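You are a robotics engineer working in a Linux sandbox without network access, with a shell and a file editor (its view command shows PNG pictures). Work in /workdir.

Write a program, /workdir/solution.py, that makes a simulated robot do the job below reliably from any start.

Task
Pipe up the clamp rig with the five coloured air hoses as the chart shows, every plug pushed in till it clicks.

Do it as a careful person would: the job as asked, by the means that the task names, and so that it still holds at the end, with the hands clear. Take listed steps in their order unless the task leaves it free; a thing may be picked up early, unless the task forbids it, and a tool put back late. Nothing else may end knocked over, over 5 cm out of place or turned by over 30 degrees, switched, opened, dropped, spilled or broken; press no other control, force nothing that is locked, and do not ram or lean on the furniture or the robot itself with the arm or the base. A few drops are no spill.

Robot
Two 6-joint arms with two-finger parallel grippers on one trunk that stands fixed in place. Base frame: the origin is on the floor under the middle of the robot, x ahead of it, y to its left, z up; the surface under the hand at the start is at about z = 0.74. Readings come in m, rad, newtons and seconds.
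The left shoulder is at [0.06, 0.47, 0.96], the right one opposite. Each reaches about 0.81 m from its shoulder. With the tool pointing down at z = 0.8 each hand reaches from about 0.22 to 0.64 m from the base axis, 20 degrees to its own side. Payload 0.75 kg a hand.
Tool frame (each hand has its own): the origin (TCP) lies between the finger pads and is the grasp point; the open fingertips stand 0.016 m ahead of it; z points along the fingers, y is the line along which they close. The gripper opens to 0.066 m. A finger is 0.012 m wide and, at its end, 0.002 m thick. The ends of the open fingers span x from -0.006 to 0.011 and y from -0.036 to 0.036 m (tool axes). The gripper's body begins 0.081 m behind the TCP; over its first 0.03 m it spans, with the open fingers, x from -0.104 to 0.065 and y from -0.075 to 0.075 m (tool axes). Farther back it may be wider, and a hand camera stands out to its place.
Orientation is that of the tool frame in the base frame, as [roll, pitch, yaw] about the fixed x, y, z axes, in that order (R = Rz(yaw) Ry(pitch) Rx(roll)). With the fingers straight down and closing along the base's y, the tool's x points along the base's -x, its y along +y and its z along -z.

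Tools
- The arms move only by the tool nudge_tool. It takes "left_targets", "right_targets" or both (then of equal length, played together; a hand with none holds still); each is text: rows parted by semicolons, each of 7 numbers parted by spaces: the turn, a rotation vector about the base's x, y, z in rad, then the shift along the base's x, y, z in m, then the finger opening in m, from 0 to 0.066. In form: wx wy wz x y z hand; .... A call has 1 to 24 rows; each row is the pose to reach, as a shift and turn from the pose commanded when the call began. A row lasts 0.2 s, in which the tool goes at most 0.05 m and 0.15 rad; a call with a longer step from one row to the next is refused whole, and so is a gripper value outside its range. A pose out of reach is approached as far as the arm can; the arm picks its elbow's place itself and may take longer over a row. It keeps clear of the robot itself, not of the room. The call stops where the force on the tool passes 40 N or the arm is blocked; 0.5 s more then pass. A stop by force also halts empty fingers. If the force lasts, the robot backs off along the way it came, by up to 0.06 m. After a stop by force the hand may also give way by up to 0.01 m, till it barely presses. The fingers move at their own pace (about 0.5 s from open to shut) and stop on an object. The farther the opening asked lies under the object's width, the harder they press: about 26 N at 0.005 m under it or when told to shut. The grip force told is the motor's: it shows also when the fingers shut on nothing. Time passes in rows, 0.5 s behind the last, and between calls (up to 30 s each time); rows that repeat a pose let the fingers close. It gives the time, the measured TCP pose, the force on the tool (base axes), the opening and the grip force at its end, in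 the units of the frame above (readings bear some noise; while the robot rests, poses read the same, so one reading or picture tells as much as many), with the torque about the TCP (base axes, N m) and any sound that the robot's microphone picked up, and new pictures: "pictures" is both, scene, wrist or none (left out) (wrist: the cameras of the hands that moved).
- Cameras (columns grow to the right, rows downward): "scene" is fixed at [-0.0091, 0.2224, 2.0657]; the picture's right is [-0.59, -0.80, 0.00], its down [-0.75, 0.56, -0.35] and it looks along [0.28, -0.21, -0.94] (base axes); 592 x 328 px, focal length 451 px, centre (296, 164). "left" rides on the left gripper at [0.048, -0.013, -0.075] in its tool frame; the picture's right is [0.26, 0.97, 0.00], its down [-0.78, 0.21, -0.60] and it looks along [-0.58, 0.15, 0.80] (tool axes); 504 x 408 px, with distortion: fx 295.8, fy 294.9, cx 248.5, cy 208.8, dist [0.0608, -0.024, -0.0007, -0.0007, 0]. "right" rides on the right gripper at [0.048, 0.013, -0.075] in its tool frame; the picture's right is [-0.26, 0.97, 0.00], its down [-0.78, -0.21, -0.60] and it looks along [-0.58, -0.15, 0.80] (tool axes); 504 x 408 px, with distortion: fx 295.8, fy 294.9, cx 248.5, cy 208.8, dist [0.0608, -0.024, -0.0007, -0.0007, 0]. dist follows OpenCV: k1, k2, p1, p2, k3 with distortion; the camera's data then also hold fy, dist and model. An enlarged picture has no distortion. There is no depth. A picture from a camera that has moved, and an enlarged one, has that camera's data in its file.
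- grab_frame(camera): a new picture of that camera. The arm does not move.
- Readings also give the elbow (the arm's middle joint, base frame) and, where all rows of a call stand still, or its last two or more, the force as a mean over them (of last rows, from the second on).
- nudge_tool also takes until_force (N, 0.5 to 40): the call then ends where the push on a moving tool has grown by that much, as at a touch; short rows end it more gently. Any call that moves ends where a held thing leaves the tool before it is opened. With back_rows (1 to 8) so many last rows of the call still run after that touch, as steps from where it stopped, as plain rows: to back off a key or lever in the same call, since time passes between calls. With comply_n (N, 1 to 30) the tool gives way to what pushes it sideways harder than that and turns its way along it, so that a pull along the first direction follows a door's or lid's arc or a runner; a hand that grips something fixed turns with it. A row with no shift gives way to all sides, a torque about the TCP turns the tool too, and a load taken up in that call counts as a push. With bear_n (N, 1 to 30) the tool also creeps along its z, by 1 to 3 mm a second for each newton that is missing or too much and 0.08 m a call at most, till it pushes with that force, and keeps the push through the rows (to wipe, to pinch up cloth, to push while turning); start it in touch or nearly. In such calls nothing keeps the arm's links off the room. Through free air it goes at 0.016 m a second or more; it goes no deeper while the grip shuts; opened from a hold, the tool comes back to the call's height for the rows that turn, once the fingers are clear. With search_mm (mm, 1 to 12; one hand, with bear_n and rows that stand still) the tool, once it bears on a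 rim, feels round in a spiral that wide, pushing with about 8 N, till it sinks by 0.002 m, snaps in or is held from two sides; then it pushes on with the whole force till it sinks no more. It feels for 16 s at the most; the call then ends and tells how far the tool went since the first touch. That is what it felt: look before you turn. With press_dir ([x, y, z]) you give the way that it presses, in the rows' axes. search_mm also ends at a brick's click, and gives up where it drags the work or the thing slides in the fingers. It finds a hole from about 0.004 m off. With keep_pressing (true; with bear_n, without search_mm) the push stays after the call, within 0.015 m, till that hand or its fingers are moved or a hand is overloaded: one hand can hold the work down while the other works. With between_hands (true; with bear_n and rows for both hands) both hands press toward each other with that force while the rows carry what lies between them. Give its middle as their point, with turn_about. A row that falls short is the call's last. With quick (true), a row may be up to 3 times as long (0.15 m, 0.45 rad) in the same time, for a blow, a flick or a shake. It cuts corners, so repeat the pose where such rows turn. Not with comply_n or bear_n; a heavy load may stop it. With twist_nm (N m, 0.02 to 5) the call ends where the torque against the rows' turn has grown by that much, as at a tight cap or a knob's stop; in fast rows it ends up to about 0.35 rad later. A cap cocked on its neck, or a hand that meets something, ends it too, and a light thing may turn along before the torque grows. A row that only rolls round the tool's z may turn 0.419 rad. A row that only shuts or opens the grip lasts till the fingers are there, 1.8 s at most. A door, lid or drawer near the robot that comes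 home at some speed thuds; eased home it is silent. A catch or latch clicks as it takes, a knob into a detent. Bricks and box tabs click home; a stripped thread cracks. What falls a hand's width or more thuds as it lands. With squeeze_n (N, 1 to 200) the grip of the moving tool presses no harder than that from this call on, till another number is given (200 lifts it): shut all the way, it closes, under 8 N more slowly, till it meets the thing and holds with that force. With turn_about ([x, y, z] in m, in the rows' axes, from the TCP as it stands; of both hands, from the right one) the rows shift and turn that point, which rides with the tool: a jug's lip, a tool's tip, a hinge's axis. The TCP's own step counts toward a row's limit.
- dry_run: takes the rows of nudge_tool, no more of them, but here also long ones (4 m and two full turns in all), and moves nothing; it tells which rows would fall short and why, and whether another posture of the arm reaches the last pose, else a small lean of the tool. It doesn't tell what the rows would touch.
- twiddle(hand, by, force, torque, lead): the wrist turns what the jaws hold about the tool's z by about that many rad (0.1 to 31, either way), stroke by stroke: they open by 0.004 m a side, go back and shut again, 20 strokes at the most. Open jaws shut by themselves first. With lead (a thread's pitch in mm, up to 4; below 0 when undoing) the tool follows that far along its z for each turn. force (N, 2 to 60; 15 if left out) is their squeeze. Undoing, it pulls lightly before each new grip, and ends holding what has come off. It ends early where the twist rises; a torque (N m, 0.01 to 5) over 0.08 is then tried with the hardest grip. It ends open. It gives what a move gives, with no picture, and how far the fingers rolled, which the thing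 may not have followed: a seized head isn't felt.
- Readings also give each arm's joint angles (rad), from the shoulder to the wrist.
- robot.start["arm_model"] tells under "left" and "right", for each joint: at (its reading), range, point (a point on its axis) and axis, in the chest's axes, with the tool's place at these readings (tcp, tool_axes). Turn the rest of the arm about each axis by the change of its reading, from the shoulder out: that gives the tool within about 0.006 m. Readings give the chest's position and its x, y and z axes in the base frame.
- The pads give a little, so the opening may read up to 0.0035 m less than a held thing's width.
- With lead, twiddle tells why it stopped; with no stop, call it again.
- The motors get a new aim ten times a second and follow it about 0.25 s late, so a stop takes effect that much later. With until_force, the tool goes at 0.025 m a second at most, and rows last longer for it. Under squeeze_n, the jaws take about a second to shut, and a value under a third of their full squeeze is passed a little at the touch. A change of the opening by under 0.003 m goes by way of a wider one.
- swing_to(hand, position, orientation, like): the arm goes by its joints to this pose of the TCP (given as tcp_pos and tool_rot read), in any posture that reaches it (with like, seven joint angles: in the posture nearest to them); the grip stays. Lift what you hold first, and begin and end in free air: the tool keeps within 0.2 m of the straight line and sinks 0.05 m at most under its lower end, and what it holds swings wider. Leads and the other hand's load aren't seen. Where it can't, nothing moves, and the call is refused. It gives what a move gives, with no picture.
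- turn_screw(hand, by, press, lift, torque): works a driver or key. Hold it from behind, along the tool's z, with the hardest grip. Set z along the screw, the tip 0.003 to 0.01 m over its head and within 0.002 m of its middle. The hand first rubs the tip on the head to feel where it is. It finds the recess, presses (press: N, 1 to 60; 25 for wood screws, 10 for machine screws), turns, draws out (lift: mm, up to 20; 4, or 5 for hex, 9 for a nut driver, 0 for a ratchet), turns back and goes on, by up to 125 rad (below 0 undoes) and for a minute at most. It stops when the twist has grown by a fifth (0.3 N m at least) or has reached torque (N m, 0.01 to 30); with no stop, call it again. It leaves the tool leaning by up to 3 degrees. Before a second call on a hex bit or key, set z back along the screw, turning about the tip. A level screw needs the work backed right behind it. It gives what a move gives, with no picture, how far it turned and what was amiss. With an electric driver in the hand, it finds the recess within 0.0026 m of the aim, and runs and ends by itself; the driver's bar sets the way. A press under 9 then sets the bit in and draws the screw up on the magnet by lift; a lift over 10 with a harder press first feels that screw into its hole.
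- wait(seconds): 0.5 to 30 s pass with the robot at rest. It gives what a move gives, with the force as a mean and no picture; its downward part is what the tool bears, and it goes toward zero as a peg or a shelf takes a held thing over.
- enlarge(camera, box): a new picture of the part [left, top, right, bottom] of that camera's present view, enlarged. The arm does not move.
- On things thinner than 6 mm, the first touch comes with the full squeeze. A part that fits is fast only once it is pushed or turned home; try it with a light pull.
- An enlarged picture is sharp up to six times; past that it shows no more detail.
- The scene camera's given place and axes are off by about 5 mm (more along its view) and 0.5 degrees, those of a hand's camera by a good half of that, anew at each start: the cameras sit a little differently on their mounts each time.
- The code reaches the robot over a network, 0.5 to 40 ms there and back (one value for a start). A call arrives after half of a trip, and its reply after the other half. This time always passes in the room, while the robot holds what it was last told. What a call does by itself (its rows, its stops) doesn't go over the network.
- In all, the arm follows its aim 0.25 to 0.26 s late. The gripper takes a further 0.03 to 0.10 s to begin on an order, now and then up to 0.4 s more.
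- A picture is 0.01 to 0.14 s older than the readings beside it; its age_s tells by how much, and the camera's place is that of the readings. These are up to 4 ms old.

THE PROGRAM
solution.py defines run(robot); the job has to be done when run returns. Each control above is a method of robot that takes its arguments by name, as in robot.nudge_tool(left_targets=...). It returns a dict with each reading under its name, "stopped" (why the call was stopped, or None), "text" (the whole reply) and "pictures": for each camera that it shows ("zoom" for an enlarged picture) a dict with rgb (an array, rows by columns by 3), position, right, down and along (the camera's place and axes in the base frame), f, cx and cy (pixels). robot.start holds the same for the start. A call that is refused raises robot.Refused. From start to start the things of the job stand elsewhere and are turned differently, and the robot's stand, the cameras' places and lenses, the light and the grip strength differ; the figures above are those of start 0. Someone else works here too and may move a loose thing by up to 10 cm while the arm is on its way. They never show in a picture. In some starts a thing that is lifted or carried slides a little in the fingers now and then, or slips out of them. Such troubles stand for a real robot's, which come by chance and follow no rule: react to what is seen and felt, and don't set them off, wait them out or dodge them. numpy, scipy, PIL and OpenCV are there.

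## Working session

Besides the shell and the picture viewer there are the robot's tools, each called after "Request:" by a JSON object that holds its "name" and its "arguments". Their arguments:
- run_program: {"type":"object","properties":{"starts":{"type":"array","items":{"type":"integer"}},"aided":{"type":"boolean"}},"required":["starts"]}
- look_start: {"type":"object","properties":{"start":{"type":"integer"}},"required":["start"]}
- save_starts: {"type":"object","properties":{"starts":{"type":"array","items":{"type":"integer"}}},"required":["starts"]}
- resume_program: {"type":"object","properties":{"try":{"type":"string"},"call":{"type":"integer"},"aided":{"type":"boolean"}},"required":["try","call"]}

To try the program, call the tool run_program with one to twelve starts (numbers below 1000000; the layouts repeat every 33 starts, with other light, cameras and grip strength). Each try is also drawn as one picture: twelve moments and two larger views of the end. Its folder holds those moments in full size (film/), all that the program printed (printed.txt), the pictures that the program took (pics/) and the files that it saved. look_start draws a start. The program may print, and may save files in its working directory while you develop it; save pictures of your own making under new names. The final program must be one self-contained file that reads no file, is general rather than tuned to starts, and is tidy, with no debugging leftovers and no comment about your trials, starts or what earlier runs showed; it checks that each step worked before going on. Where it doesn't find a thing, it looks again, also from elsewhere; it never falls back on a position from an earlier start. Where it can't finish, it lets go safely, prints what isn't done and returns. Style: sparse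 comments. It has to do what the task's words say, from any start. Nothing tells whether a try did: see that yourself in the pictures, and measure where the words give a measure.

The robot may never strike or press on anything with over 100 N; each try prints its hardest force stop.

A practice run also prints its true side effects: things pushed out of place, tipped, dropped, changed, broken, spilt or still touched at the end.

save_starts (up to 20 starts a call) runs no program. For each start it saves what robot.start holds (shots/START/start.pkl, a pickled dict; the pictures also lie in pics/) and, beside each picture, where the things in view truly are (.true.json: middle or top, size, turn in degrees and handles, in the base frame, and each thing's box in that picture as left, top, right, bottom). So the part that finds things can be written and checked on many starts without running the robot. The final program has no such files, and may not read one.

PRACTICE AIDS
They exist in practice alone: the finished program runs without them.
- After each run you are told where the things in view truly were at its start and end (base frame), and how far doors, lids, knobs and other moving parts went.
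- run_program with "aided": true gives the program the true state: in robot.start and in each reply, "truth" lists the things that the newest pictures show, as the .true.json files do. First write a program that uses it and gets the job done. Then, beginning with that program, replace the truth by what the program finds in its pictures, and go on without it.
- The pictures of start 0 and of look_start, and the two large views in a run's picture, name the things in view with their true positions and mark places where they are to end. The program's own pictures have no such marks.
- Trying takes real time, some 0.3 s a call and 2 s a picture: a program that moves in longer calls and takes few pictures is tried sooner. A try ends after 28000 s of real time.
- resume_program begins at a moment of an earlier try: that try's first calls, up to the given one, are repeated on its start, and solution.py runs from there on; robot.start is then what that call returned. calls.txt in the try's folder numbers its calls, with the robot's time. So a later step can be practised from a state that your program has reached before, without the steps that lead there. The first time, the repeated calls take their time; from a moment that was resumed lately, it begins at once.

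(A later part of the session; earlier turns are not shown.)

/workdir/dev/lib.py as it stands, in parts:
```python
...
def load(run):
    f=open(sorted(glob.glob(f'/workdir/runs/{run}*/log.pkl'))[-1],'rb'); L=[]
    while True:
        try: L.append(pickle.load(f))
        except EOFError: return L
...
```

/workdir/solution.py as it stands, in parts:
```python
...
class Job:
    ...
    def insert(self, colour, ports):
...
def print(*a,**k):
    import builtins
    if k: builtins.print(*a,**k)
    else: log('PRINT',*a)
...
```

```bash
cd /workdir && cat src/a_geom.py src/c_motion.py
```

```text
"""Pipes up the clamp rig: five air hoses, ten push-in plugs."""
import contextlib
import copy
import itertools

import cv2
import numpy as np
from scipy.optimize import least_squares
from scipy.spatial.distance import cdist
from scipy.spatial.transform import Rotation

# ---------------------------------------------------------------- geometry

HANDS = ("left", "right")
UP = np.array([0.0, 0.0, 1.0])
TABLE = 0.74
PORT_Z = TABLE + 0.052

# Sockets in the rig's own frame: origin at port 2, x away from the robot.
PORTS = {name: np.array(mm) / 1000.0 for name, mm in {
    "S": (0, 180, 10), "P": (0, 96, 0), "1": (0, 48, 0), "2": (0, 0, 0), "3": (0, -48, 0), "4": (0, -96, 0),
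    "A": (-108, 122, 0), "B": (-108, 68, 0), "C": (-108, -23, 0), "D": (-108, -77, 0)}.items()}
SOCKETS = np.array(list(PORTS.values()))


def unit(v):
    v = np.asarray(v, float)
    return v / (np.linalg.norm(v, axis=-1, keepdims=True) + 1e-12)


def norm(v):
    return float(np.linalg.norm(v))


def turn(vector):
    return cv2.Rodrigues(np.asarray(vector, float))[0]


def turn_of(R):
    return Rotation.from_matrix(R).as_rotvec()


def rot_z(a):
    c, s = np.cos(a), np.sin(a)
    return np.array([[c, -s, 0], [s, c, 0], [0, 0, 1.0]])


def rot_y(a):
    c, s = np.cos(a), np.sin(a)
    return np.array([[c, 0, s], [0, 1.0, 0], [-s, 0, c]])


def heading(a):
    return np.array([np.cos(a), np.sin(a), 0.0])


def angle_between(a, b):
    return float(np.arccos(np.clip(unit(a) @ unit(b), -1, 1)))


def frame(z, x_hint):
    z = unit(z)
    x = unit(x_hint - z * (z @ x_hint))
    return np.column_stack([x, np.cross(z, x), z])


# ---------------------------------------------------------------- arm model

MIRROR = {"left": -1, "right": 1}
UPPER_ARM, FOREARM, HAND, KNEE = 0.30594, 0.3, 0.1997, 0.1974
Q_LOW = np.array([-3.054, -1.815, 0.035, -3.054, -1.832, -3.054])
Q_HIGH = np.array([3.054, 1.2217, 3.106, 3.054, 2.199, 3.054])


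def shoulder(hand):
    return np.array([0.06, -0.47 * MIRROR[hand], 0.96])


def chain(hand, q):
    """Elbow, wrist, tool point and tool axes at these joint angles."""
    s = MIRROR[hand]
    base = rot_z(s * q[0])
    elbow = shoulder(hand) + UPPER_ARM * (base @ rot_y(q[1] + KNEE))[:, 2]
    fore = base @ rot_y(q[1] + q[2])
    wrist = elbow + FOREARM * fore[:, 2]
    R = fore @ rot_z(s * q[3]) @ rot_y(q[4]) @ rot_z(s * q[5])
    return elbow, wrist, wrist + HAND * R[:, 2], R


def fk(hand, q):
    return chain(hand, q)[2:]


def ik(hand, p, R, margin=0.06, slack=0.008):
    """Joint angles for a tool pose, elbow up and wrist unflipped; None if out of range."""
    s = MIRROR[hand]
    w = p - HAND * R[:, 2] - shoulder(hand)
    r = np.hypot(w[0], w[1])
    d = np.hypot(r, w[2])
    if not 0.1 < d < UPPER_ARM + FOREARM - slack:
        return None
    azimuth = np.arctan2(w[1], w[0])
    t1 = np.arctan2(r, w[2]) - np.arccos(min(1.0, (d * d + UPPER_ARM ** 2 - FOREARM ** 2) / (2 * d * UPPER_ARM)))
    t2 = np.arctan2(r - UPPER_ARM * np.sin(t1), w[2] - UPPER_ARM * np.cos(t1))
    M = (rot_z(azimuth) @ rot_y(t2)).T @ R
    q = np.array([s * azimuth, t1 - KNEE, t2 - t1 + KNEE, s * np.arctan2(M[1, 2], M[0, 2]),
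                  np.arccos(np.clip(M[2, 2], -1, 1)), s * np.arctan2(M[2, 1], -M[2, 0])])
    return q if np.all(q > Q_LOW + margin) and np.all(q < Q_HIGH - margin) else None


def jacobian(hand, q):
    p, R = fk(hand, q)
    moved = [fk(hand, q + 1e-5 * e) for e in np.eye(6)]
    return np.array([np.r_[p1 - p, (R1 @ R.T)[[2, 0, 1], [1, 2, 0]]] for p1, R1 in moved]).T / 1e-5


# ---------------------------------------------------------------- moving

WIDE = 0.066
JOINT_STIFFNESS = np.array([43.0, 230, 227, 10, 37, 10])


class Halt(Exception):
    """A step didn't work out."""


class NoWay(Halt):
    """A move wasn't begun, as no free way was found."""


class BadGrip(Halt):
    """The plug sits in this arm's fingers in a way that is of no use."""

    def __init__(self, arm):
        super().__init__(f"the plug sits badly in the {arm.hand} hand")
        self.arm = arm


class Arm:
    """One arm. Its joints stick within a band round their command; the band is learnt and made up for."""

    def __init__(self, station, hand):
        self.station, self.hand = station, hand
        self.band = np.array([0.0025, 0.017, 0.008, 0.003, 0.003, 0.003])
        self.sag = np.array([0.0, -0.014, 0.0, 0.0, -0.012, 0.0])
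        self.opening = min(WIDE, self.width)
        self.command = self.read() + self.sag
        self.held = None

    def reading(self, name):
        return self.station.state[f"{self.hand}_{name}"]

    @property
    def width(self):
        return self.reading("width")

    @property
    def error(self):
        return self.station.cal.error[self.hand]

    def read(self):
        q = np.array(self.reading("joint angles"))[[0, 1, 3, 4, 5, 6]]
        R = Rotation.from_euler("xyz", self.reading("tool_rot")).as_matrix()
        exact = ik(self.hand, np.array(self.reading("tcp_pos")), R, -0.1, 0.0)
        return exact if exact is not None and q[4] > 0.2 and norm(exact - q) < 0.05 else q

    def pose_at(self, q):
        p, R = fk(self.hand, q + self.error[:6])
        return p + R @ self.error[12:], R

    def pose(self):
        return self.pose_at(self.read())

    @property
    def tip(self):
        return self.held.placed(*self.pose()).at(TIP)

    def solve(self, p, R, margin=0.06, slack=0.008):
        """The joint readings at which the fingers truly have this pose."""
        q = ik(self.hand, p - R @ self.error[12:], R, -0.1, slack)
        if q is None:
            return None
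        q = q - self.error[:6]
        return q if np.all(q > Q_LOW + margin) and np.all(q < Q_HIGH - margin) else None

    def reach(self, p, R):
        q = self.solve(p, R, 0.02, 0.003)
        if q is None:
            raise NoWay(f"the {self.hand} arm can't reach that far")
        return q

    def line(self, p, R, step=0.02, start=None):
        """Joint waypoints of a straight move; None if part of it is out of reach."""
        p0, R0 = self.pose() if start is None else start
        spin = turn_of(R @ R0.T)
        n = max(1, int(np.ceil(max(norm(p - p0) / step, norm(spin) / (step * 5)))))
        path = [self.solve(p0 + (p - p0) * k / n, turn(spin * k / n) @ R0, 0.01, 0.002) for k in range(1, n + 1)]
        return None if any(q is None for q in path) else path

    def commands(self, path):
        """Commands that lead the joints along this path in spite of their stickiness, and how each ends up loaded."""
        q = self.read()
        load = np.clip((self.command - q - self.sag) / self.band, -1, 1)
        out = []
        for goal in path:
            load = np.clip(load + (goal - q) / 0.0012, -1, 1) * (np.abs(goal - q) > 1e-6)
            q = goal
            out.append(goal + self.sag + load * self.band)
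        return out

    def learn(self, before, path):
        q = self.read()
        lag = self.command - q
        last = path[-1] - (path[-2] if len(path) > 1 else before)
        moved = (np.abs(last) > 0.002) & ((q - before) * last > 0) & (np.abs(q - before) > 0.0015)
        self.sag = np.where(moved, lag - np.sign(last) * self.band, np.clip(self.sag, lag - self.band, lag + self.band))

    def rebase(self):
        """Sets the robot's aim outright, so that it is known again."""
        self.command = self.read() + self.sag
        p, R = fk(self.hand, self.command)
        with contextlib.suppress(Halt):
            self.station.act("swing_to", hand=self.hand, position=p.tolist(), like=list(self.reading("joint angles")),
                             orientation=Rotation.from_matrix(R).as_euler("xyz").tolist())

    def follow(self, path, opening=None, **options):
        return self.station.follow({self: path}, {self: opening}, **options)

    def move(self, p, R=None, opening=None, step=0.02, **options):
        path = self.line(p, self.pose()[1] if R is None else R, step)
        if path is None:
            raise Halt(f"the {self.hand} arm can't reach that far")
        return self.follow(path, opening, **options)

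    def fall(self, point):
        """How a point on the tool moves for each metre that the shoulder joint alone lowers it."""
        way = np.cross(np.cross(UP, point - shoulder(self.hand)), point - shoulder(self.hand))
        return way / -way[2]

    def steer(self, point, shift, force=0.0, learn=True):
        """A fine step of a point on the tool, by shoulder and wrist alone, set to press down with this force."""
        q = self.read()
        J = jacobian(self.hand, q + self.error[:6])
        J[:3] += np.cross(J[3:].T, point - self.pose()[0]).T
        effort = np.vstack([J[3:, 3:] * [[0.01], [0.01], [0.004]], 0.0005 * np.eye(3)])
        A = np.vstack([J[:3, [1, 3, 4, 5]], np.c_[np.zeros(6), effort]])
        q[[1, 3, 4, 5]] += np.linalg.lstsq(A, np.r_[shift, np.zeros(6)], rcond=None)[0]
        sag, extra = self.sag, -force * J[2] / JOINT_STIFFNESS
        self.sag = sag + extra
        try:
            return self.follow([q])
        finally:
            self.sag = self.sag - extra if learn else sag

    def settle(self, p, R, within=0.001, step=0.01, tries=4):
        """Moves to a pose and corrects till the readings are this near to it."""
        for k in range(tries + 1):
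            p1, R1 = self.pose()
            miss = norm(p1 - p) + 0.02 * norm(turn_of(R1 @ R.T))
            if miss < within or k == tries:
                return miss
            self.move(p, R, step=step)

    def grip(self, opening, rows=2, **options):
        self.opening = opening
        return self.station.act("nudge_tool", **{f"{self.hand}_targets": ";".join([f"0 0 0 0 0 0 {opening:.4f}"] * rows)}, **options)

    def sight(self, q=None):
        """What the camera covers at these joint angles, without a new picture."""
        view = copy.copy(self.lens)
        view.q, view.key = self.read() if q is None else q, None
        return view

    def look(self, at=None, zoom=1.0):
        """A picture from this hand; with zoom, an enlargement round the point `at`."""
        station = self.station
        if zoom > 1:
            whole = self.sight()
            half = whole.size / zoom / 2
            middle = np.clip(whole.project(at), half, whole.size - half)
            box = [int(x) for x in (*(middle - half), *(middle + half))]
            pic = station.act("enlarge", camera=self.hand, box=box)["pictures"]["zoom"]
        else:
            pic = station.act("grab_frame", camera=self.hand)["pictures"][self.hand]
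        return View(station.cal, self.hand, pic, self.read(), self.width, station.gain[self.hand])

    def aimed(self, eye, target, up, pitch=0.0):
        """The tool pose that puts the camera at `eye`, with `target` that far (rad) above the picture's middle."""
        offset, C = self.station.cal.mount[self.hand]
        W = frame(target - eye, np.cross(target - eye, up))
        W = turn(-pitch * W[:, 0]) @ W
        R = W @ C.T
        return eye - R @ offset, R


class Station:
    """The robot with what is known of it."""

    def __init__(self, robot):
        self.robot, self.state = robot, robot.start
        self.cal = Calibration()
        self.gain = {hand: np.ones(3, np.float32) for hand in HANDS}
        self.arms = {hand: Arm(self, hand) for hand in HANDS}
        for hand, arm in self.arms.items():
            pic = robot.start["pictures"].get(hand) or self.act("grab_frame", camera=hand)["pictures"][hand]
            arm.lens = View(self.cal, hand, pic, arm.read(), arm.width)

    def act(self, name, **arguments):
        try:
            reply = getattr(self.robot, name)(**arguments)
        except self.robot.Refused as refusal:
            raise Halt(f"{name} was refused: {refusal}") from None
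        if "left_tcp_pos" in reply:
            self.state = reply
        return reply

    def follow(self, paths, openings=None, may_stop=False, **options):
        """Plays joint paths on one or both arms. Raises Halt at a stop, unless one is expected."""
        count = max(len(path) for path in paths.values())
        before = {arm: arm.read() for arm in paths}
        tracks = {}
        for arm, path in paths.items():
            if openings and openings.get(arm) is not None:
                arm.opening = openings[arm]
            tracks[arm] = np.array([arm.command] + arm.commands(path))

        def at(arm, s):
            track = tracks[arm]
            x = s * (len(track) - 1)
            i = min(int(x), len(track) - 2)
            return track[i] + (x - i) * (track[i + 1] - track[i])

        def too_long(s0, s1):
            ends = [(fk(arm.hand, at(arm, s0)), fk(arm.hand, at(arm, s1))) for arm in paths]
            return max(max(norm(a[0] - b[0]) / 0.047, norm(turn_of(a[1] @ b[1].T)) / 0.14) for a, b in ends)

        marks = []
        for k in range(count):
            parts = int(too_long(k / count, (k + 1) / count) * 1.05) + 1
            marks += [(k + (i + 1) / parts) / count for i in range(parts)]
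        for first in range(0, len(marks), 24):
            chunk, targets = marks[first:first + 24], {}
            for arm in paths:
                p0, R0 = fk(arm.hand, arm.command)
                poses = [fk(arm.hand, at(arm, s)) for s in chunk]
                targets[f"{arm.hand}_targets"] = ";".join(
                    " ".join(f"{x:.5f}" for x in (*turn_of(R @ R0.T), *(p - p0), arm.opening)) for p, R in poses)
            reply = self.act("nudge_tool", **targets, **options)
            if reply["stopped"]:
                for arm in paths:
                    arm.rebase()
                if may_stop:
                    return reply
                raise Halt(f"a move was stopped: {reply['stopped']}")
            for arm in paths:
                arm.command = at(arm, chunk[-1])
        for arm, path in paths.items():
            arm.learn(before[arm], path)
        return reply


def joint_line(q0, q1, step=0.12):
    n = int(np.abs(q1 - q0).max() / step) + 1
    return [q0 + (q1 - q0) * k / n for k in range(1, n + 1)]
```

```bash
cd /workdir && cat src/g_job.py
```

```text
# ---------------------------------------------------------------- the job

HOLD_RANGE = 0.0105, 0.0195


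class Job:
    def __init__(self, robot):
        self.station = Station(robot)
        self.cal, self.arms = self.station.cal, self.station.arms
        self.room = Room(self.station)
        self.overview = []
        self.setbacks = 0

    def other(self, arm):
        return next(a for a in self.arms.values() if a is not arm)

    def park(self, arm):
        q = arm.solve(*park_pose(arm.hand))
        if np.abs(q - arm.read()).max() > 0.08:
            self.room.travel({arm: q}, WIDE)

    # Looking for loose plugs

    def look_from(self, arm, target, eyes, up, pitch=0.2):
        """A picture of `target` from the first of these places that the camera can reach; or None."""
        for eye in eyes:
            q = arm.solve(*arm.aimed(eye, target, up, pitch), 0.1)
            if q is None or q[4] < 0.2:
                continue
            balls = body(arm, q, WIDE)
            other = self.other(arm)
            if self.room.gap(balls) > 0.02 and not self.room.brush(balls) and ball_gap(balls, body(other, other.read())) > 0.035:
                try:
                    self.room.travel({arm: q}, WIDE)
                except NoWay:
                    continue
                return arm.look()
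        return None

    def look_down(self, arm, target, height, slope=0.0):
        outward = unit((target - shoulder(arm.hand)) * [1, 1, 0])
        aside = np.cross(UP, outward) * slope
        eyes = [target + h * (UP + aside + k * outward) for h in (height, height + 0.06) for k in (0.1, -0.2, -0.5, -0.8)]
        return self.look_from(arm, target, eyes, -outward)

    def read_chart(self):
        for hand, back, aside in itertools.product(reversed(HANDS), (0.2, 0.15), (0.0, 0.1, -0.1)):
            arm, chart = self.arms[hand], self.room.chart
            target = self.cal.to_world([0.21, 0.08, 0.07]) if chart is None else chart.at([0.15, 0.16])[0]
            self.park(self.other(arm))
            view = self.look_from(arm, target, [self.cal.to_world([-back, aside - 0.02 * MIRROR[hand], z]) for z in (0.29, 0.33)], -UP, 0.36)
            found = view and Chart.find(view, self.cal.rig)
            if found:
                self.room.chart = found
                pairs = found.read(view)
                if pairs:
                    return pairs
        raise Halt("the chart couldn't be read")

    def survey(self):
        self.overview = []
        for hand, ys in (("left", (0.45, 0.2)), ("right", (-0.45, -0.25, -0.03))):
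            arm = self.arms[hand]
            self.overview += [self.look_down(arm, np.array([0.36 if abs(y) > 0.1 else 0.29, y, TABLE]), 0.3) for y in ys]
            self.park(arm)
        self.overview = [view for view in self.overview if view]

    def locate(self, colour):
        """The loose plugs of one hose, each seen from two near places."""
        low, high = [0.1, -0.8, TABLE + 0.002], [0.75, 0.8, TABLE + 0.02]
        leads = distinct([plug for view in self.overview for plug in find_plugs([view], colour, low, high)], 0.06)
        for lead in leads[:3]:
            arm = min(self.arms.values(), key=lambda a: norm(shoulder(a.hand) - lead.centre))
            views = [self.look_down(arm, lead.centre, 0.2, slope) for slope in (-0.25, 0.25)]
            views = [view for view in views if view]
            plugs = find_plugs(views, colour, lead.centre - [0.15, 0.15, 0.02], lead.centre + [0.15, 0.15, 0.08]) if views else []
            plugs = [polish(views, colour, plug) for plug in plugs if plug.score > max(0.35, 0.65 * plugs[0].score)]
            if plugs:
                return plugs[:2]
            self.park(arm)
        self.overview = []
        raise Halt(f"no loose {colour} plug was found")

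    # Gripping

    def refind(self, views, colour, plug):
        found = improve(views, colour, plug, 0.003, 0.1)
        if found.score < 0.42:
            near = find_plugs(views[-1:], colour, plug.centre - 0.035, plug.centre + 0.035)
            near = [p for p in near if p.score > 0.35 and p.axis @ plug.axis > 0.8 and norm(p.centre - plug.centre) < 0.03]
            if not near:
                raise Halt(f"the {colour} plug is no longer where it was")
            del views[:-1]
            found = min(near, key=lambda p: norm(p.centre - plug.centre))
        return polish(views, colour, found)

    def take(self, arm, colour, plug, side, slant, neighbour=None):
        """Grips a plug, looking twice on the way in."""
        opening, shift = 0.028, np.zeros(3)
        if neighbour is not None:
            y = grasp_pose(plug, side, slant)[1][:, 1]
            apart = (neighbour.centre - plug.centre) @ y
            if abs(apart) < 0.034 and norm(neighbour.centre - plug.centre) < 0.05:
                opening = 0.024
                shift = y * np.sign(apart) * min(0, max(abs(apart) / 2, 0.0085) - 0.013)
        depth = 0.011 if self.room.gap((plug.centre[None], 0)) < 0.014 else 0.009
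        views = []
        for back, zoom in ((0.07, 1), (0.03, 2)):
            p, R = grasp_pose(plug, side, slant, depth)
            if views:
                arm.move(p + shift - back * R[:, 2], R, step=0.012)
            else:
                self.room.travel({arm: arm.reach(p + shift - back * R[:, 2], R)}, opening)
            views.append(arm.look(plug.at(-0.008), zoom))
            plug = self.refind(views, colour, plug)
        p, R = grasp_pose(plug, side, slant, depth)
        arm.move(p + shift - 0.012 * R[:, 2], R, step=0.008)
        arm.settle(p + shift, R, 0.0015, 0.005, 2)
        held = plug.within(*arm.pose())
        arm.grip(0.0, 4)
        arm.held = Plug(held.centre * [1, 0, 1], held.axis * [1, 0, 1])
        self.check_grip(arm)

    def check_grip(self, arm):
        if not HOLD_RANGE[0] < arm.width < HOLD_RANGE[1]:
            raise Halt(f"the {arm.hand} hand holds no plug")

    def gauge_held(self, arm, colour):
        """Measures how the plug sits between the fingers; returns how far its tip has moved there."""
        self.check_grip(arm)
        view = arm.look(arm.held.placed(*arm.pose()).at(-0.004), 2.2)
        p, R = view.pose()[2:]
        plug = improve([view], colour, arm.held.placed(p, R), 0.0012, 0.04)
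        if plug.score < 0.4:
            wide = arm.look()
            plug = improve([view, wide], colour, plug, 0.005, 0.2, 16, 400)
        if plug.score < 0.25:
            raise Halt(f"the {colour} plug isn't seen in the {arm.hand} hand")
        plug = polish([view], colour, plug, lambda x: [(x.at(GRIP_AT) - p) @ R[:, 1] / 0.001, x.axis @ R[:, 1] / 0.03])
        before, arm.held = arm.held, plug.within(p, R)
        return norm(arm.held.at(TIP) - before.at(TIP))

    def fetch(self, colour):
        if not self.overview:
            self.survey()
        plugs = self.locate(colour)
        options = [(cost + norm(shoulder(arm.hand) - plug.centre) - plug.score, arm, plug, side, slant)
                   for arm in self.arms.values() for plug in plugs for cost, side, slant in self.room.grasps(arm, plug)[:1]]
        if not options:
            raise Halt(f"neither {colour} plug can be gripped")
        _, arm, plug, side, slant = min(options, key=lambda option: option[0])
        self.park(self.other(arm))
        self.take(arm, colour, plug, side, slant, next((p for p in plugs if p is not plug), None))
        p, R = arm.pose()
        arm.move(p + 0.03 * UP, R, step=0.008)
        self.gauge_held(arm, colour)
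        self.room.travel({arm: self.room.lifted(arm, arm.read(), 0.33 - p[2] + TABLE)})

    def hand_over(self, holder, colour):
        """One hand dangles the hose, and the other grips the plug that hangs from it."""
        taker, s = self.other(holder), MIRROR[holder.hand]
        outward = heading(np.radians((25, 5, 45)[self.setbacks % 3]) * s)
        p = np.array([0.25, -0.19 * s, 1.14])
        self.park(taker)
        self.room.travel({holder: holder.reach(p, frame(-UP - 0.15 * outward, -outward))}, floor=1.06)
        self.station.act("wait", seconds=1.5)
        self.gauge_held(holder, colour)
        guess = p + 0.09 * outward - 0.24 * UP
        views = []
        for bearings in ((145, 135, 155), (105, 115, 125)):
            eyes = [guess + d * heading(np.radians(b) * s) + 0.06 * UP for d in (0.23, 0.27) for b in bearings]
            views.append(self.look_from(taker, guess, eyes, -UP, 0.12))
        views = [view for view in views if view]
        plugs = find_plugs(views, colour, guess - [0.13, 0.13, 0.12], guess + [0.13, 0.13, 0.15]) if views else []
        plugs = [plug for plug in plugs if plug.axis[2] < -0.4 and plug.score > 0.25]
        if not plugs:
            raise Halt(f"the hanging {colour} plug wasn't found")
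        plug = polish(views, colour, plugs[0])
        options = self.room.grasps(taker, plug)
        if not options:
            raise Halt(f"the hanging {colour} plug can't be gripped")
        bulge = unit(0.2 * outward - plug.axis * [1, 1, 0])
        _, side, slant = min(options, key=lambda o: o[0] + 0.5 * angle_between(o[1], heading(np.radians(110) * s))
                             + 4 * max(0, o[1] @ bulge - 0.4))
        self.take(taker, colour, plug, side, slant)
        self.gauge_held(taker, colour)

    # Plugging in

    def share(self, ports):
        """Which holding hand takes which port, and how it leans there; the right hand comes first."""
        holders = [arm for arm in reversed(self.arms.values()) if arm.held]
        plans = []
        for order in itertools.permutations(ports, len(holders)):
            leans = [self.room.leans(arm, arm.held, port) for arm, port in zip(holders, order)]
            if all(leans):
                crossed = len(order) > 1 and PORTS[order[0]][1] > PORTS[order[1]][1]
                plans.append((sum(lean[0][0] for lean in leans) + 2 * crossed, [(a, p, x[0][1]) for a, p, x in zip(holders, order, leans)]))
        if not plans:
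            raise BadGrip(holders[-1])
        return min(plans, key=lambda plan: plan[0])[1]

    def waiting_place(self, arm, port, lean, partner):
        """Joint angles at which the second hand holds its plug near its port, clear of the first hand's work."""
        first, first_port, first_lean = partner
        socket = self.cal.port(first_port)
        p, R = upright_pose(first.held, socket, first_lean)
        busy = [body(first, q, 0.03) for q in (first.solve(p + d, R) for d in (-0.012 * UP, 0.05 * UP, -0.08 * R[:, 2])) if q is not None]
        options = []
        for away, bearing, height in itertools.product((0, 0.03, 0.06, 0.09, 0.12), (-0.6, 0, 0.6), (0.06, 0.11)):
            tip = self.cal.port(port) + away * heading(lean + bearing) + height * UP
            q = arm.solve(*upright_pose(arm.held, tip, lean))
            if q is not None and q[4] > 0.2:
                balls = body(arm, q)
                apart = min(ball_gap(balls, b) for b in busy)
                if apart > 0.025 and self.room.gap(balls) > 0.015 and norm(tip - socket) < HOSE_LENGTH - 0.07:
                    options.append((norm(tip - socket) * 5 + 30 * max(0, 0.05 - apart) + self.room.brush(balls), q))
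        if not options:
            raise Halt("the hands are in each other's way")
        return min(options, key=lambda option: option[0])[1]

    def insert(self, colour, ports):
        plan = self.share(ports)
        arm, port, lean = plan[0]
        socket = self.cal.port(port)
        goals = {arm: arm.reach(*upright_pose(arm.held, socket + 0.05 * UP, lean))}
        if len(plan) > 1:
            goals[plan[1][0]] = self.waiting_place(*plan[1], plan[0])
        self.room.travel(goals)
        for attempt in range(5):
            socket = self.line_up(arm, colour, socket, lean)
            if self.enter(arm, socket + 0.0009 * (attempt > 1) * heading(2.1 * attempt)) and self.push(arm, socket):
                break
            arm.move(arm.pose()[0] + (socket[2] + 0.028 - arm.tip[2]) * UP, step=0.008)
        else:
            raise Halt(f"the {colour} plug didn't click into port {port}")
        self.room.seated[port] = colour
        self.let_go(arm)
        self.park(arm)

    def line_up(self, arm, colour, socket, lean):
        """Brings the tip to just over the socket; returns the socket's place as this hand sees it."""
        for _ in range(3):
            arm.move(*upright_pose(arm.held, socket + 0.024 * UP, lean), step=0.008)
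            if self.gauge_held(arm, colour) < 0.002:
                break
        for height in (0.011, 0.008):
            arm.move(*upright_pose(arm.held, socket + height * UP, lean), step=0.006)
            seen = gauge_socket(arm.look(socket, 3.5), socket)
            if seen is not None:
                socket, off = seen, norm(seen - socket)
                if off < 0.002:
                    break
        arm.move(*upright_pose(arm.held, socket + 0.005 * UP, lean), step=0.006)
        return socket

    def enter(self, arm, socket):
        """Trims the tip's place just over the socket, then lowers it; tells whether it went into the mouth."""
        for k in range(10):
            shift, fall = socket - arm.tip, arm.fall(arm.tip)
            if norm(shift + shift[2] * fall) < 0.0003 + 0.00005 * k and shift[2] > -0.005:
                break
            arm.steer(arm.tip, shift - 0.003 * fall)
        force = 0.0
        while force < 5:
            height = arm.tip[2] - socket[2]
            if height < -0.0028:
                return True
            arm.steer(arm.tip, 0.0025 * arm.fall(arm.tip), force, height > 0.003)
            self.check_grip(arm)
            if arm.tip[2] - socket[2] > height - 0.0006:
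                force += 2
        return False

    def push(self, arm, socket):
        """Lowers the plug in small steps, pressing harder where it stands still, till it snaps in."""
        force = 2.0
        while force < 26 and arm.tip[2] > socket[2] - 0.021:
            height = arm.tip[2]
            reply = arm.steer(arm.tip, (socket - arm.tip) * [0.5, 0.5, 0] - 0.0025 * UP, force, False)
            if "snap" in (reply.get("heard") or ""):
                return True
            self.check_grip(arm)
            if arm.tip[2] > height - 0.001:
                force += 3
        return False

    def let_go(self, arm):
        arm.follow([arm.read()])
        arm.held = None
        arm.grip(0.028)
        p, R = arm.pose()
        for way in (-0.08 * R[:, 2], -0.04 * R[:, 2] + 0.04 * UP, 0.05 * UP):
            path = arm.line(p + way, R, 0.012)
            if path:
                return arm.follow(path)

    def step(self, colour, todo):
        holders = [arm for arm in self.arms.values() if arm.held]
        if len(holders) == len(todo):
            self.insert(colour, todo)
        elif holders:
            self.hand_over(holders[0], colour)
        else:
            self.fetch(colour)

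    def recover(self, trouble):
        for arm in self.arms.values():
            if not HOLD_RANGE[0] < arm.width < HOLD_RANGE[1]:
                arm.held = None
        if isinstance(trouble, BadGrip):
            self.let_go(trouble.arm)
        for arm in self.arms.values():
            if not arm.held:
                if arm.opening < WIDE:
                    self.let_go(arm)
                self.park(arm)
        if not any(arm.held for arm in self.arms.values()):
            self.overview = []

    def pipe(self, colour, ports):
        self.setbacks, trouble = 0, None
        while self.setbacks < 8:
            todo = [port for port in ports if port not in self.room.seated]
            if not todo:
                return True
            try:
                if trouble:
                    self.recover(trouble)
                    trouble = None
                self.step(colour, todo)
            except Halt as halt:
                print(f"{colour} hose: {halt}")
                self.setbacks, trouble = self.setbacks + 1, halt
        return False
```

```bash
cd /workdir && cat src/e_plan.py dev/m1.py dev/lib.py dev/lg.sh dev/rg.sh dev/ed.py
```

```text
# ---------------------------------------------------------------- planning

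# The rig's parts in its own frame (mm, from corner to corner).
RIG_PARTS = np.array([[(-37, -118, -40), (18, 119, 0)], [(-139, 46, -40), (-94, 144, 0)], [(-139, -99, -40), (-94, 0, 0)],
                      [(-36, 156, -40), (18, 204, 10)], [(-158, -143, -52), (41, 214, -40)], [(18, -100, -40), (43, 100, -2)],
                      [(-129, -143, -40), (-105, 190, -8)], [(18, 165, -52), (110, 195, 0)]]) / 1000
PLATFORM = np.array([[(-0.5, -0.6, 0.0), (0.18, 0.6, 0.825)]])
HOSE_LENGTH = 0.33
GRIP_AT = -0.0105
SLANT = np.radians(50)
DOWN = np.diag([-1.0, 1.0, -1.0])


def park_pose(hand):
    return np.array([0.30, -0.40 * MIRROR[hand], 1.06]), DOWN


def lattice(xs, ys, zs):
    return np.array(list(itertools.product(xs, ys, zs)), float) / 1000


HAND_BODY = np.vstack([lattice((-30, 0, 30), range(-75, 76, 25), (-81, -110)), lattice((48, 65), (-22, 0, 22), (-68, -95)),
                       lattice((-97, -65), (-25, 0, 25), (-98,)), lattice((-104, -70), (-25, 25), (-118, -150)),
                       lattice((-35, 35), (-40, 40), (-150, -200))])


def finger_points(opening):
    return np.array([(x, side * y, 0.016 - back) for back in (0, 0.012, 0.026, 0.042, 0.06, 0.08) for side in (-1, 1)
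                     for x in (-0.0021 - 0.33 * min(back, 0.06), 0.0079 + 0.22 * min(back, 0.06))
                     for y in (opening / 2, opening / 2 + 0.002 + 0.42 * min(back, 0.06))])


def body(arm, q, opening=None):
    """Balls that cover an arm from the elbow on: middles and radii."""
    elbow, wrist, p, R = chain(arm.hand, q + arm.error[:6])
    local = np.vstack([finger_points(max(arm.opening, 0.015) if opening is None else opening), HAND_BODY])
    forearm = np.linspace(elbow, wrist, 7)
    return (np.vstack([p + (local + arm.error[12:]) @ R.T, forearm]),
            np.r_[np.clip(0.08 * (0.016 - local[:, 2]), 0, 0.006), np.full(len(forearm), 0.04)])


def box_gap(points, boxes):
    over = np.maximum(boxes[:, 0] - points[:, None], points[:, None] - boxes[:, 1])
    return (np.linalg.norm(np.maximum(over, 0), axis=-1) + np.minimum(over.max(-1), 0)).min(1)


def ball_gap(a, b):
    return float((cdist(a[0], b[0]) - a[1][:, None] - b[1]).min())


def grasp_pose(plug, side, slant, depth=0.011):
    """The tool pose for gripping a plug from this side, the fingers slanting toward its tip."""
    side = unit(side - plug.axis * (side @ plug.axis))
    R = frame(plug.axis * np.cos(slant) - side * np.sin(slant), plug.axis)
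    return plug.at(GRIP_AT) - R @ [0.003, 0, depth], R


def upright_pose(held, tip, lean):
    """The tool pose that stands a held plug tip down at this point, the hand leaning toward the bearing `lean`."""
    R = frame(-UP, -heading(lean)) @ frame(held.axis, UP).T
    return tip - R @ held.at(TIP), R


def nominal_hold(slant=SLANT):
    axis = np.array([np.sin(slant), 0, np.cos(slant)])
    return Plug([0.003, 0, 0.010] - GRIP_AT * axis, axis)


def awkward(hand, q):
    """A cost for postures near a straight wrist, a straight elbow or a joint's end."""
    ends = np.minimum(q - Q_LOW, Q_HIGH - q).min()
    return 8 * max(0, 0.4 - q[4]) + 3 * max(0, 0.6 - q[2]) + 5 * max(0, 0.25 - ends)


class Room:
    """What the arms have to keep clear of, and the ways round it."""

    def __init__(self, station):
        self.station, self.cal = station, station.cal
        self.seated = {}
        self.chart = None

    def gap(self, balls):
        """The least distance to anything hard."""
        points, radii = balls
        gaps = np.minimum(points[:, 2] - TABLE, box_gap(points, PLATFORM))
        if self.cal.rig is not None:
            local = (points - self.cal.to_world(np.zeros(3))) @ rot_z(self.cal.rig[2])
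            plugs = [[PORTS[name] - [0.007, 0.007, 0], PORTS[name] + [0.007, 0.007, 0.034]] for name in self.seated]
            gaps = np.minimum(gaps, box_gap(local, np.array([*RIG_PARTS, *plugs])))
        if self.chart is not None:
            gaps = np.minimum(gaps, self.chart.gap(points))
        return float((gaps - radii).min())

    def arches(self):
        """Points along the hoses that are plugged in at both ends."""
        points = [np.array([[0, 0, 9.0]])]
        s = np.linspace(0, np.pi, 15)[:, None]
        for a, b in itertools.combinations(self.seated, 2):
            if self.seated[a] == self.seated[b]:
                a, b = self.cal.port(a), self.cal.port(b)
                points.append(a + (b - a) * (1 - np.cos(s)) / 2 + UP * (0.036 + (HOSE_LENGTH - 0.5 * norm(b - a)) / 2 * np.sin(s)))
        return np.vstack(points)

    def brush(self, balls):
        """A cost for coming near the hoses on the rig."""
        return float(np.maximum(0.03 - (cdist(balls[0], self.arches()) - balls[1][:, None]).min(0), 0).sum()) * 30

    def leans(self, arm, held, port):
        """The bearings toward which this hand can lean to put a plug in this port, with their costs, best first."""
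        socket, options = self.cal.port(port), []
        home = np.arctan2(*(shoulder(arm.hand) - socket)[1::-1])
        for lean in home + np.radians(np.arange(-80, 81, 5)):
            poses = [upright_pose(held, socket + height * UP, lean) for height in (-0.014, 0.05)]
            qs = [arm.solve(*pose) for pose in poses]
            if any(q is None or q[4] < 0.2 for q in qs):
                continue
            balls = body(arm, qs[0], 0.028)
            gap = self.gap(balls)
            if gap > 0:
                sight = np.linspace(socket, arm.sight(qs[0]).eye, 8)[1:] + 0.008 * UP
                hidden = any(cdist(sight[:, :2], self.cal.port(name)[None, :2]).min() < 0.018 for name in self.seated)
                cost = (max(awkward(arm.hand, q) for q in qs) + self.brush(balls) + 100 * max(0, 0.008 - gap) + 3 * hidden
                        + 0.3 * abs(lean - home))
                options.append((cost, lean))
        return sorted(options)

    def grasps(self, arm, plug, opening=0.026):
        """The ways in which this hand can grip a plug: (cost, side, slant), best first."""
        others = [body(other, other.read()) for other in self.station.arms.values() if other is not arm]
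        across = frame(plug.axis, UP if abs(plug.axis[2]) < 0.9 else heading(0))
        options = []
        for roll, slant in itertools.product(np.radians(np.arange(0, 360, 10)), SLANT + np.radians([0, -6, 7, 14])):
            side = across @ heading(roll)
            p, R = grasp_pose(plug, side, slant)
            qs = [arm.solve(p - back * R[:, 2], R) for back in (0, 0.07)]
            if any(q is None or q[4] < 0.2 for q in qs) or R[2, 2] > 0.1:
                continue
            balls = [body(arm, q, opening) for q in qs]
            gap = min(self.gap((b[0][8:], b[1][8:])) for b in balls)
            apart = min(ball_gap(b, other) for b in balls for other in others)
            if gap > 0 and self.gap(balls[0]) > -0.003 and apart > 0.02:
                cost = (max(awkward(arm.hand, q) for q in qs) + self.brush(balls[0]) + 100 * max(0, 0.006 - gap)
                        + 3 * abs(slant - SLANT) + 2 * (across[2, 0] - side[2]) * across[2, 0] + 20 * max(0, 0.05 - apart))
                options.append((cost, side, slant))
        return sorted(options, key=lambda option: option[0])

    def lifted(self, arm, q, height):
        """The same tool pose higher up, drawn in toward the shoulder as far as need be."""
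        p, R = arm.pose_at(q)
        inward = unit((shoulder(arm.hand) - p) * [1, 1, 0])
        for k in range(8):
            high = arm.solve(p + height * UP + 0.02 * k * inward, R)
            if high is not None and high[4] > 0.2:
                return high
        return q

    def travel(self, goals, opening=None, floor=0.0):
        """Takes one or both arms to these joint angles by the best of a few ways; `floor` is the least tool height."""
        arms = self.station.arms.values()
        starts = {arm: arm.read() for arm in arms}
        ends = {**starts, **goals}
        width = {arm: max(arm.opening, opening or 0.015) if arm in goals else None for arm in arms}

        def measure(qs):
            balls = {arm: body(arm, qs[arm], width[arm]) for arm in arms}
            tools = [arm.pose_at(qs[arm])[0] for arm in arms]
            slack = HOSE_LENGTH - 0.04 - norm(tools[0] - tools[1]) if all(arm.held for arm in arms) else 1.0
            return (np.array([min(self.gap(balls[arm]) for arm in goals) - 0.015, ball_gap(*balls.values()) - 0.03, slack,
                              min(arm.pose_at(qs[arm])[0][2] for arm in goals) - floor]),
                    sum(self.brush(balls[arm]) for arm in goals))

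        def through(stops):
            stops, way = [starts] + [{**starts, **stop} for stop in stops if stop] + [ends], []
            for a, b in zip(stops, stops[1:]):
                count = int(max(np.abs((b[arm] - a[arm]) * [1.6, 1.6, 1.6, 1, 1, 0.8]).max() for arm in goals) / 0.11) + 1
                way += [{arm: a[arm] + (b[arm] - a[arm]) * (k + 1) / count for arm in arms} for k in range(count)]
            return way

        def detour(arm, share):
            q = starts[arm] + (ends[arm] - starts[arm]) * np.clip(share + rng.normal(0, 0.15), 0, 1)
            p, R = arm.pose_at(q)
            moved = arm.solve(p + rng.normal([0, -0.02 * MIRROR[arm.hand], 0.03], 0.04), R)
            return q if moved is None or moved[4] < 0.2 else moved

        least = np.minimum(np.minimum(measure(starts)[0], measure(ends)[0]) - 0.003, 0)
        rng = np.random.default_rng(0)
        parked = [None] if any(arm.held for arm in goals) else [None, {a: a.solve(*park_pose(a.hand)) for a in goals}]
        ways = [through([up and {a: self.lifted(a, starts[a], up) for a in goals}, middle,
                         down and {a: self.lifted(a, goals[a], down) for a in goals}])
                for up, down, middle in itertools.product((0, 0.08, 0.18), (0, 0.08, 0.18), parked)]
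        best, best_cost = None, np.inf
        for _ in range(6):
            for way in sorted(ways, key=len):
                cost = 0.15 * len(way)
                for qs in way[1::3] + way[2::3] + way[::3]:
                    if cost >= best_cost:
                        break
                    margins, brush = measure(qs)
                    cost += brush if np.all(margins >= least) else np.inf
                if cost < best_cost:
                    best, best_cost = way, cost
            if best:
                break
            ways = [through([{a: detour(a, share) for a in goals} for share in shares]) for shares in [(0.5,), (0.3, 0.7)] * 40]
        else:
            raise NoWay("there is no free way for the arm")
        self.station.follow({arm: [qs[arm] for qs in best] for arm in goals}, {arm: opening for arm in goals})

def run(robot):
    job=Job(Tap(robot))
    try:
        calibrate(job.station); log(job.cal.rig)
        pairs=job.read_chart(); log(pairs,job.room.chart.pose)
        for col,ports in sorted(pairs.items(),key=lambda p:-min(PORTS[x][1] for x in p[1])):
            job.pipe(col,ports); job.station.act('grab_frame',camera='scene')
            log([(t['name'][:6],t['centre'],t.get('top_z')) for t in NOW['truth'] if t['name']==col+' air hose'])
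    except Exception: log(traceback.format_exc())
    job.station.act('grab_frame',camera='scene'); log('END',NOW['t'])
import pickle,glob,sys,time,os
for f in sorted(glob.glob('/workdir/src/*.py')): exec(compile(open(f).read(),f,'exec'))
exec(open('/workdir/dev/sheet.py').read().split("if __name__")[0])
np.set_printoptions(precision=4,suppress=True,linewidth=200)
def u8(a): return np.clip(a,0,255).astype(np.uint8)
def jq(r,h): return np.array(r[h+'_joint angles'])[[0,1,3,4,5,6]]
def load(run):
    f=open(sorted(glob.glob(f'/workdir/runs/{run}*/log.pkl'))[-1],'rb'); L=[]
    while True:
        try: L.append(pickle.load(f))
        except EOFError: return L
def mm(v): return np.round(np.asarray(v)*1e3,1)
def dg(v): return np.round(np.degrees(v),1)
def views(run,calfile='cal.pkl'):
    L=load(run); d=sorted(glob.glob(f'/workdir/runs/{run}*'))[-1]
    cal=Calibration(); cal.rig,cal.error,cal.mount,gain=pickle.load(open(calfile if '/' in calfile else d+'/'+calfile,'rb'))[:4]
    V={}; st=None
    for i,(n,k,r) in enumerate(L):
        if 'left_tcp_pos' in r: st=r
        for c,pic in r.get('pictures',{}).items():
            h=k.get('camera') if c=='zoom' else c
            if h in HANDS: V[i]=View(cal,h,pic,jq(st,h),st[h+'_width'],gain[h]); V[i].truth=r.get('truth')
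    return L,cal,V
def draw(v,plugs,size=None,scale=1):
    im=u8(v.rgb).copy()
    im=cv2.resize(im,None,fx=scale,fy=scale,interpolation=cv2.INTER_CUBIC)
    for p in plugs:
        P=v.project(edge_points(v,p.centre[None],p.axis[None])[0][0])
        for s in P: cv2.polylines(im,[np.round(((s+.5)*scale-.5)*16).astype(np.int32)],False,(255,0,255),1,cv2.LINE_AA,4)
    if size:
        c=(v.project(plugs[0].at(-.005))*scale).astype(int); im=np.pad(im,((size,size),(size,size),(0,0)))
        c=np.clip(c,0,v.size*scale).astype(int); im=im[c[1]+size//2:c[1]+size//2+size,c[0]+size//2:c[0]+size//2+size].copy()
    return im
class Fake:
    class Refused(Exception): pass
    def __init__(s,st): s.start=st
def offline(run,n):
    L=load(run); d=sorted(glob.glob(f'/workdir/runs/{run}*'))[-1]
    st=dict([r for _,_,r in L[:n+1] if 'left_tcp_pos' in r][-1]); st['pictures']=L[0][2]['pictures']
    job=Job(Fake(st)); S=pickle.load(open(f'{d}/state{n}.pkl','rb')); c=job.cal
    c.rig,c.error,c.mount,job.station.gain,job.room.seated=S['rig'],S['error'],S['mount'],S['gain'],S['seated']
    if S.get('chart') and 'pose' in S['chart']: job.room.chart=Chart.__new__(Chart); job.room.chart.__dict__=S['chart']
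    for h,a in job.arms.items():
        a.command,a.sag,a.opening,held=S['arms'][h]; a.held=held and Plug(*held); a.lens.mount=c.mount[h]
    return job
# usage: lg.sh run-glob [grep -v extra pattern] [width]
for d in /workdir/runs/$1*; do echo "#### $d"; grep -v "^  File\|^    \|^$\|\]      tip\|heard: snap\|None ..stops so far\|find.* 1 |" $d/log.txt | grep -v "${2:-zzzz}" | sed 's/np.float64//g' | cut -c1-${3:-170}; done
# usage: rg.sh run lo hi : full log between calls
awk -v lo=$2 -v hi=$3 '{n=$1; gsub(/[\[\]]/,"",n); if (n+0>=lo && n+0<=hi) print}' /workdir/runs/$1*/log.txt | grep -v "None ..stops so far" | sed 's/np.float64//g; s/  */ /g' | cut -c1-${4:-150}
def sub(p,old,new,count=1):
    p='/workdir/'+p; s=open(p).read(); assert old in s,(p,old); open(p,'w').write(s.replace(old,new,count))
def between(p,a,b,new):
    p='/workdir/'+p; s=open(p).read(); i=s.index(a); j=s.index(b,i) if b else len(s); open(p,'w').write(s[:i]+new+s[j:])
```

```bash
cd /workdir && cat > dev/t24.py <<'E'
import pickle,numpy as np,sys
sys.path.insert(0,'/workdir')
import solution as S
np.set_printoptions(precision=1,suppress=True,linewidth=200,floatmode='fixed')
R=pickle.load(open('runs/018_start15/stairs.pkl','rb'))
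c0,q0,p0=R[0][1],R[0][2],R[0][3]
for tag,c,q,p,t,f in R:
    print(f"{tag:6s}",(c-c0)*1e3,(q-q0)*1e3,(p-p0)*1e3,round(t,1),np.array(f))
E
python3 dev/t24.py
```

```text
wait   [0.0 0.0 0.0 0.0 0.0 0.0] [0.0 0.0 0.0 0.0 0.0 0.0] [0.0 0.0 0.0] 142.5 [-6.0 -9.0  1.7]
wait   [0.0 0.0 0.0 0.0 0.0 0.0] [ 0.0  2.0  0.0  0.0 -2.0  0.0] [0.1 0.3 0.2] 143.7 [-6.6 -8.0  1.0]
wait   [0.0 0.0 0.0 0.0 0.0 0.0] [ 0.0  2.0 -2.0  0.0 -2.0  0.0] [0.1 0.5 0.3] 144.9 [-6.1 -8.3  1.5]
wait   [0.0 0.0 0.0 0.0 0.0 0.0] [ 2.0  2.0 -2.0  0.0 -2.0  0.0] [0.5 0.7 0.6] 146.2 [-4.6 -7.1  1.3]
zero   [ 0.0 -0.0  0.0  0.0 -0.0  0.0] [ 2.0  2.0 -3.0  0.0 -2.0  0.0] [0.5 0.8 0.7] 146.9 [-4.4 -6.5  1.1]
zero   [-0.0 -0.0  0.0  0.0 -0.0 -0.0] [ 2.0  2.0 -3.0  0.0 -2.0  0.0] [0.5 0.9 0.7] 147.6 [-3.6 -5.1  1.0]
zero   [-0.0  0.0 -0.0  0.0 -0.0 -0.0] [ 2.0  4.0 -3.0  0.0 -2.0  0.0] [0.5 1.0 0.7] 148.3 [-3.7 -5.5  1.7]
zero   [-0.0  0.0 -0.0  0.0 -0.0 -0.0] [ 2.0  4.0 -3.0  0.0 -2.0  0.0] [0.6 1.1 0.7] 149.0 [-3.5 -5.8  0.8]
zero   [-0.0  0.0 -0.0  0.0 -0.0 -0.0] [ 2.0  4.0 -3.0  0.0 -2.0  0.0] [0.6 1.2 0.7] 149.8 [-3.0 -5.9  2.0]
zero   [-0.0  0.0 -0.0  0.0 -0.0 -0.0] [ 2.0  4.0 -5.0  0.0 -2.0  0.0] [0.4 1.2 0.7] 150.5 [-4.5 -5.6  1.3]
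zero   [-0.0  0.0 -0.0  0.0 -0.0 -0.0] [ 2.0  4.0 -5.0  0.0 -2.0  0.0] [0.4 1.3 0.6] 151.2 [-3.2 -4.8  2.2]
zero   [-0.0  0.0 -0.0  0.0 -0.0 -0.0] [ 2.0  4.0 -5.0  0.0 -2.0  0.0] [0.4 1.4 0.6] 151.9 [-3.4 -4.9  1.2]
down   [-0.0  2.7  2.1 -5.4 -3.2  6.5] [ 2.0  7.0 -5.0  0.0 -4.0  0.0] [ 0.2  1.7 -0.9] 152.7 [-6.8 -7.9  1.3]
down   [ -0.0   5.4   4.2 -10.9  -6.3  13.1] [ 2.0  9.0 -5.0 -5.0 -5.0  5.0] [ 0.6  1.8 -1.6] 153.4 [-4.9 -7.0  1.4]
down   [ -0.0   8.1   6.2 -16.4  -9.4  19.7] [ 2.0 12.0 -7.0 -9.0 -7.0  9.0] [ 0.8  1.9 -3.4] 154.1 [-5.9 -7.6  1.7]
down   [ -0.0  10.9   8.2 -22.0 -12.5  26.3] [  2.0  16.0  -7.0 -12.0  -9.0  14.0] [ 0.8  2.3 -5.1] 154.8 [-5.7 -7.2  1.6]
down   [ -0.0  13.7  10.1 -27.6 -15.6  32.9] [  2.0  19.0  -7.0 -17.0 -11.0  21.0] [ 1.4  2.4 -6.4] 155.5 [-3.8 -7.1  2.5]
down   [ -0.0  16.5  11.9 -33.2 -18.6  39.6] [  2.0  23.0  -8.0 -23.0 -14.0  26.0] [ 1.5  3.0 -8.6] 156.3 [-4.9 -5.4  2.6]
down   [ -0.0  19.3  13.7 -38.9 -21.5  46.3] [  2.0  24.0  -8.0 -30.0 -18.0  35.0] [ 1.9  3.7 -8.4] 157.0 [-2.5 -1.2  3.1]
down   [ -0.0  22.2  15.5 -44.6 -24.5  53.0] [  2.0  28.0  -7.0 -35.0 -21.0  42.0] [ 2.1  4.1 -9.5] 157.7 [-1.2  0.8  3.1]
down   [ -0.0  25.1  17.2 -50.3 -27.4  59.8] [  2.0  31.0  -7.0 -40.0 -25.0  49.0] [  2.4   4.2 -12.2] 158.4 [-1.0 -1.2  3.9]
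down   [ -0.0  28.1  18.8 -56.1 -30.2  66.6] [  2.0  37.0  -7.0 -47.0 -28.0  56.0] [  2.4   4.4 -14.2] 159.1 [-0.1 -0.2  3.2]
zero   [  0.0  28.1  18.8 -56.1 -30.2  66.6] [  2.0  37.0  -7.0 -49.0 -28.0  56.0] [  2.4   4.4 -14.4] 159.8 [-0.5 -0.1  3.1]
zero   [  0.0  28.1  18.8 -56.1 -30.2  66.6] [  2.0  37.0  -7.0 -49.0 -28.0  57.0] [  2.3   4.4 -14.7] 160.6 [-0.8 -0.8  3.1]
zero   [  0.0  28.1  18.8 -56.1 -30.2  66.6] [  2.0  37.0  -7.0 -49.0 -28.0  57.0] [  2.2   4.4 -15.0] 161.3 [-0.4 -1.1  3.0]
zero   [ -0.0  28.1  18.8 -56.1 -30.2  66.6] [  2.0  37.0  -7.0 -49.0 -28.0  57.0] [  2.2   4.4 -15.2] 162.0 [-1.0 -0.5  3.1]
swing  [ -0.0  31.0  20.4 -61.9 -33.1  73.4] [  2.0  38.0  -5.0 -52.0 -30.0  63.0] [  2.3   4.4 -15.7] 162.7 [1.6 3.5 3.1]
swing  [ -0.0  34.0  21.9 -67.7 -35.9  80.2] [  2.0  38.0  -3.0 -59.0 -33.0  70.0] [  2.4   4.7 -16.1] 163.5 [2.3 3.0 3.3]
swing  [  0.0  37.1  23.4 -73.6 -38.6  87.1] [  2.0  42.0  -3.0 -63.0 -35.0  75.0] [  2.6   4.8 -18.1] 164.2 [0.1 2.5 3.0]
swing  [  0.0  40.1  24.8 -79.5 -41.3  94.0] [  2.0  45.0  -3.0 -68.0 -37.0  80.0] [  2.7   4.7 -19.8] 164.9 [1.1 1.5 3.3]
swing  [ -0.0  43.2  26.2 -85.5 -44.0 100.9] [  2.0  49.0  -2.0 -73.0 -40.0  87.0] [  2.8   4.8 -22.0] 165.7 [0.9 2.3 3.1]
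swing  [ -0.0  46.3  27.5 -91.4 -46.7 107.9] [  2.0  52.0  -2.0 -80.0 -44.0  94.0] [  2.7   5.0 -24.3] 166.4 [1.5 1.5 4.3]
swing  [ -0.0  49.5  28.8 -97.4 -49.3 114.8] [  2.0  56.0  -2.0 -86.0 -45.0  99.0] [  2.9   5.2 -26.3] 167.1 [1.8 2.4 3.2]
swing  [   0.0   52.6   30.0 -103.4  -51.9  121.8] [  2.0  58.0   4.0 -94.0 -51.0 110.0] [  2.4   4.9 -27.9] 167.9 [1.6 3.6 3.0]
swing  [   0.0   55.9   31.2 -109.5  -54.4  128.8] [  2.0  61.0   4.0 -99.0 -52.0 117.0] [  2.4   4.8 -30.4] 168.6 [ 1.5 -0.1  3.1]
swing  [   0.0   59.1   32.3 -115.6  -56.9  135.9] [   2.0   65.0    5.0 -105.0  -54.0  122.0] [  2.7   4.6 -32.3] 169.3 [0.2 0.2 3.0]
down4  [   0.0   62.3   33.4 -121.7  -59.4  143.0] [   2.0   68.0    5.0 -112.0  -58.0  129.0] [  2.6   4.8 -34.4] 170.7 [0.7 1.5 3.2]
down4  [   0.0   65.6   34.4 -127.8  -61.9  150.0] [   2.0   72.0    7.0 -117.0  -59.0  136.0] [  2.5   4.7 -36.7] 172.0 [0.9 0.8 3.6]
down4  [   0.0   68.9   35.4 -134.0  -64.3  157.1] [   2.0   75.0    7.0 -122.0  -61.0  145.0] [  2.5   4.7 -38.5] 173.3 [0.3 0.7 2.3]
down4  [   0.0   72.3   36.3 -140.2  -66.6  164.3] [   2.0   79.0    9.0 -127.0  -63.0  150.0] [  2.8   4.8 -40.3] 174.6 [0.4 1.3 3.3]
down4  [   0.0   75.6   37.1 -146.4  -69.0  171.4] [   2.0   82.0    9.0 -134.0  -66.0  157.0] [  2.6   4.6 -42.5] 175.9 [0.2 1.6 2.8]
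down4  [   0.0   79.0   37.9 -152.6  -71.3  178.6] [   2.0   86.0   11.0 -141.0  -68.0  164.0] [  2.7   4.8 -45.0] 177.2 [-0.4  2.2  3.6]
down4  [   0.0   82.5   38.7 -158.9  -73.5  185.8] [   2.0   89.0   11.0 -147.0  -70.0  169.0] [  2.6   4.6 -46.6] 178.6 [0.6 0.3 2.8]
down4  [   0.0   85.9   39.4 -165.2  -75.8  193.0] [   2.0   91.0   12.0 -154.0  -73.0  180.0] [  2.5   4.7 -48.2] 179.9 [0.8 1.9 2.9]
```

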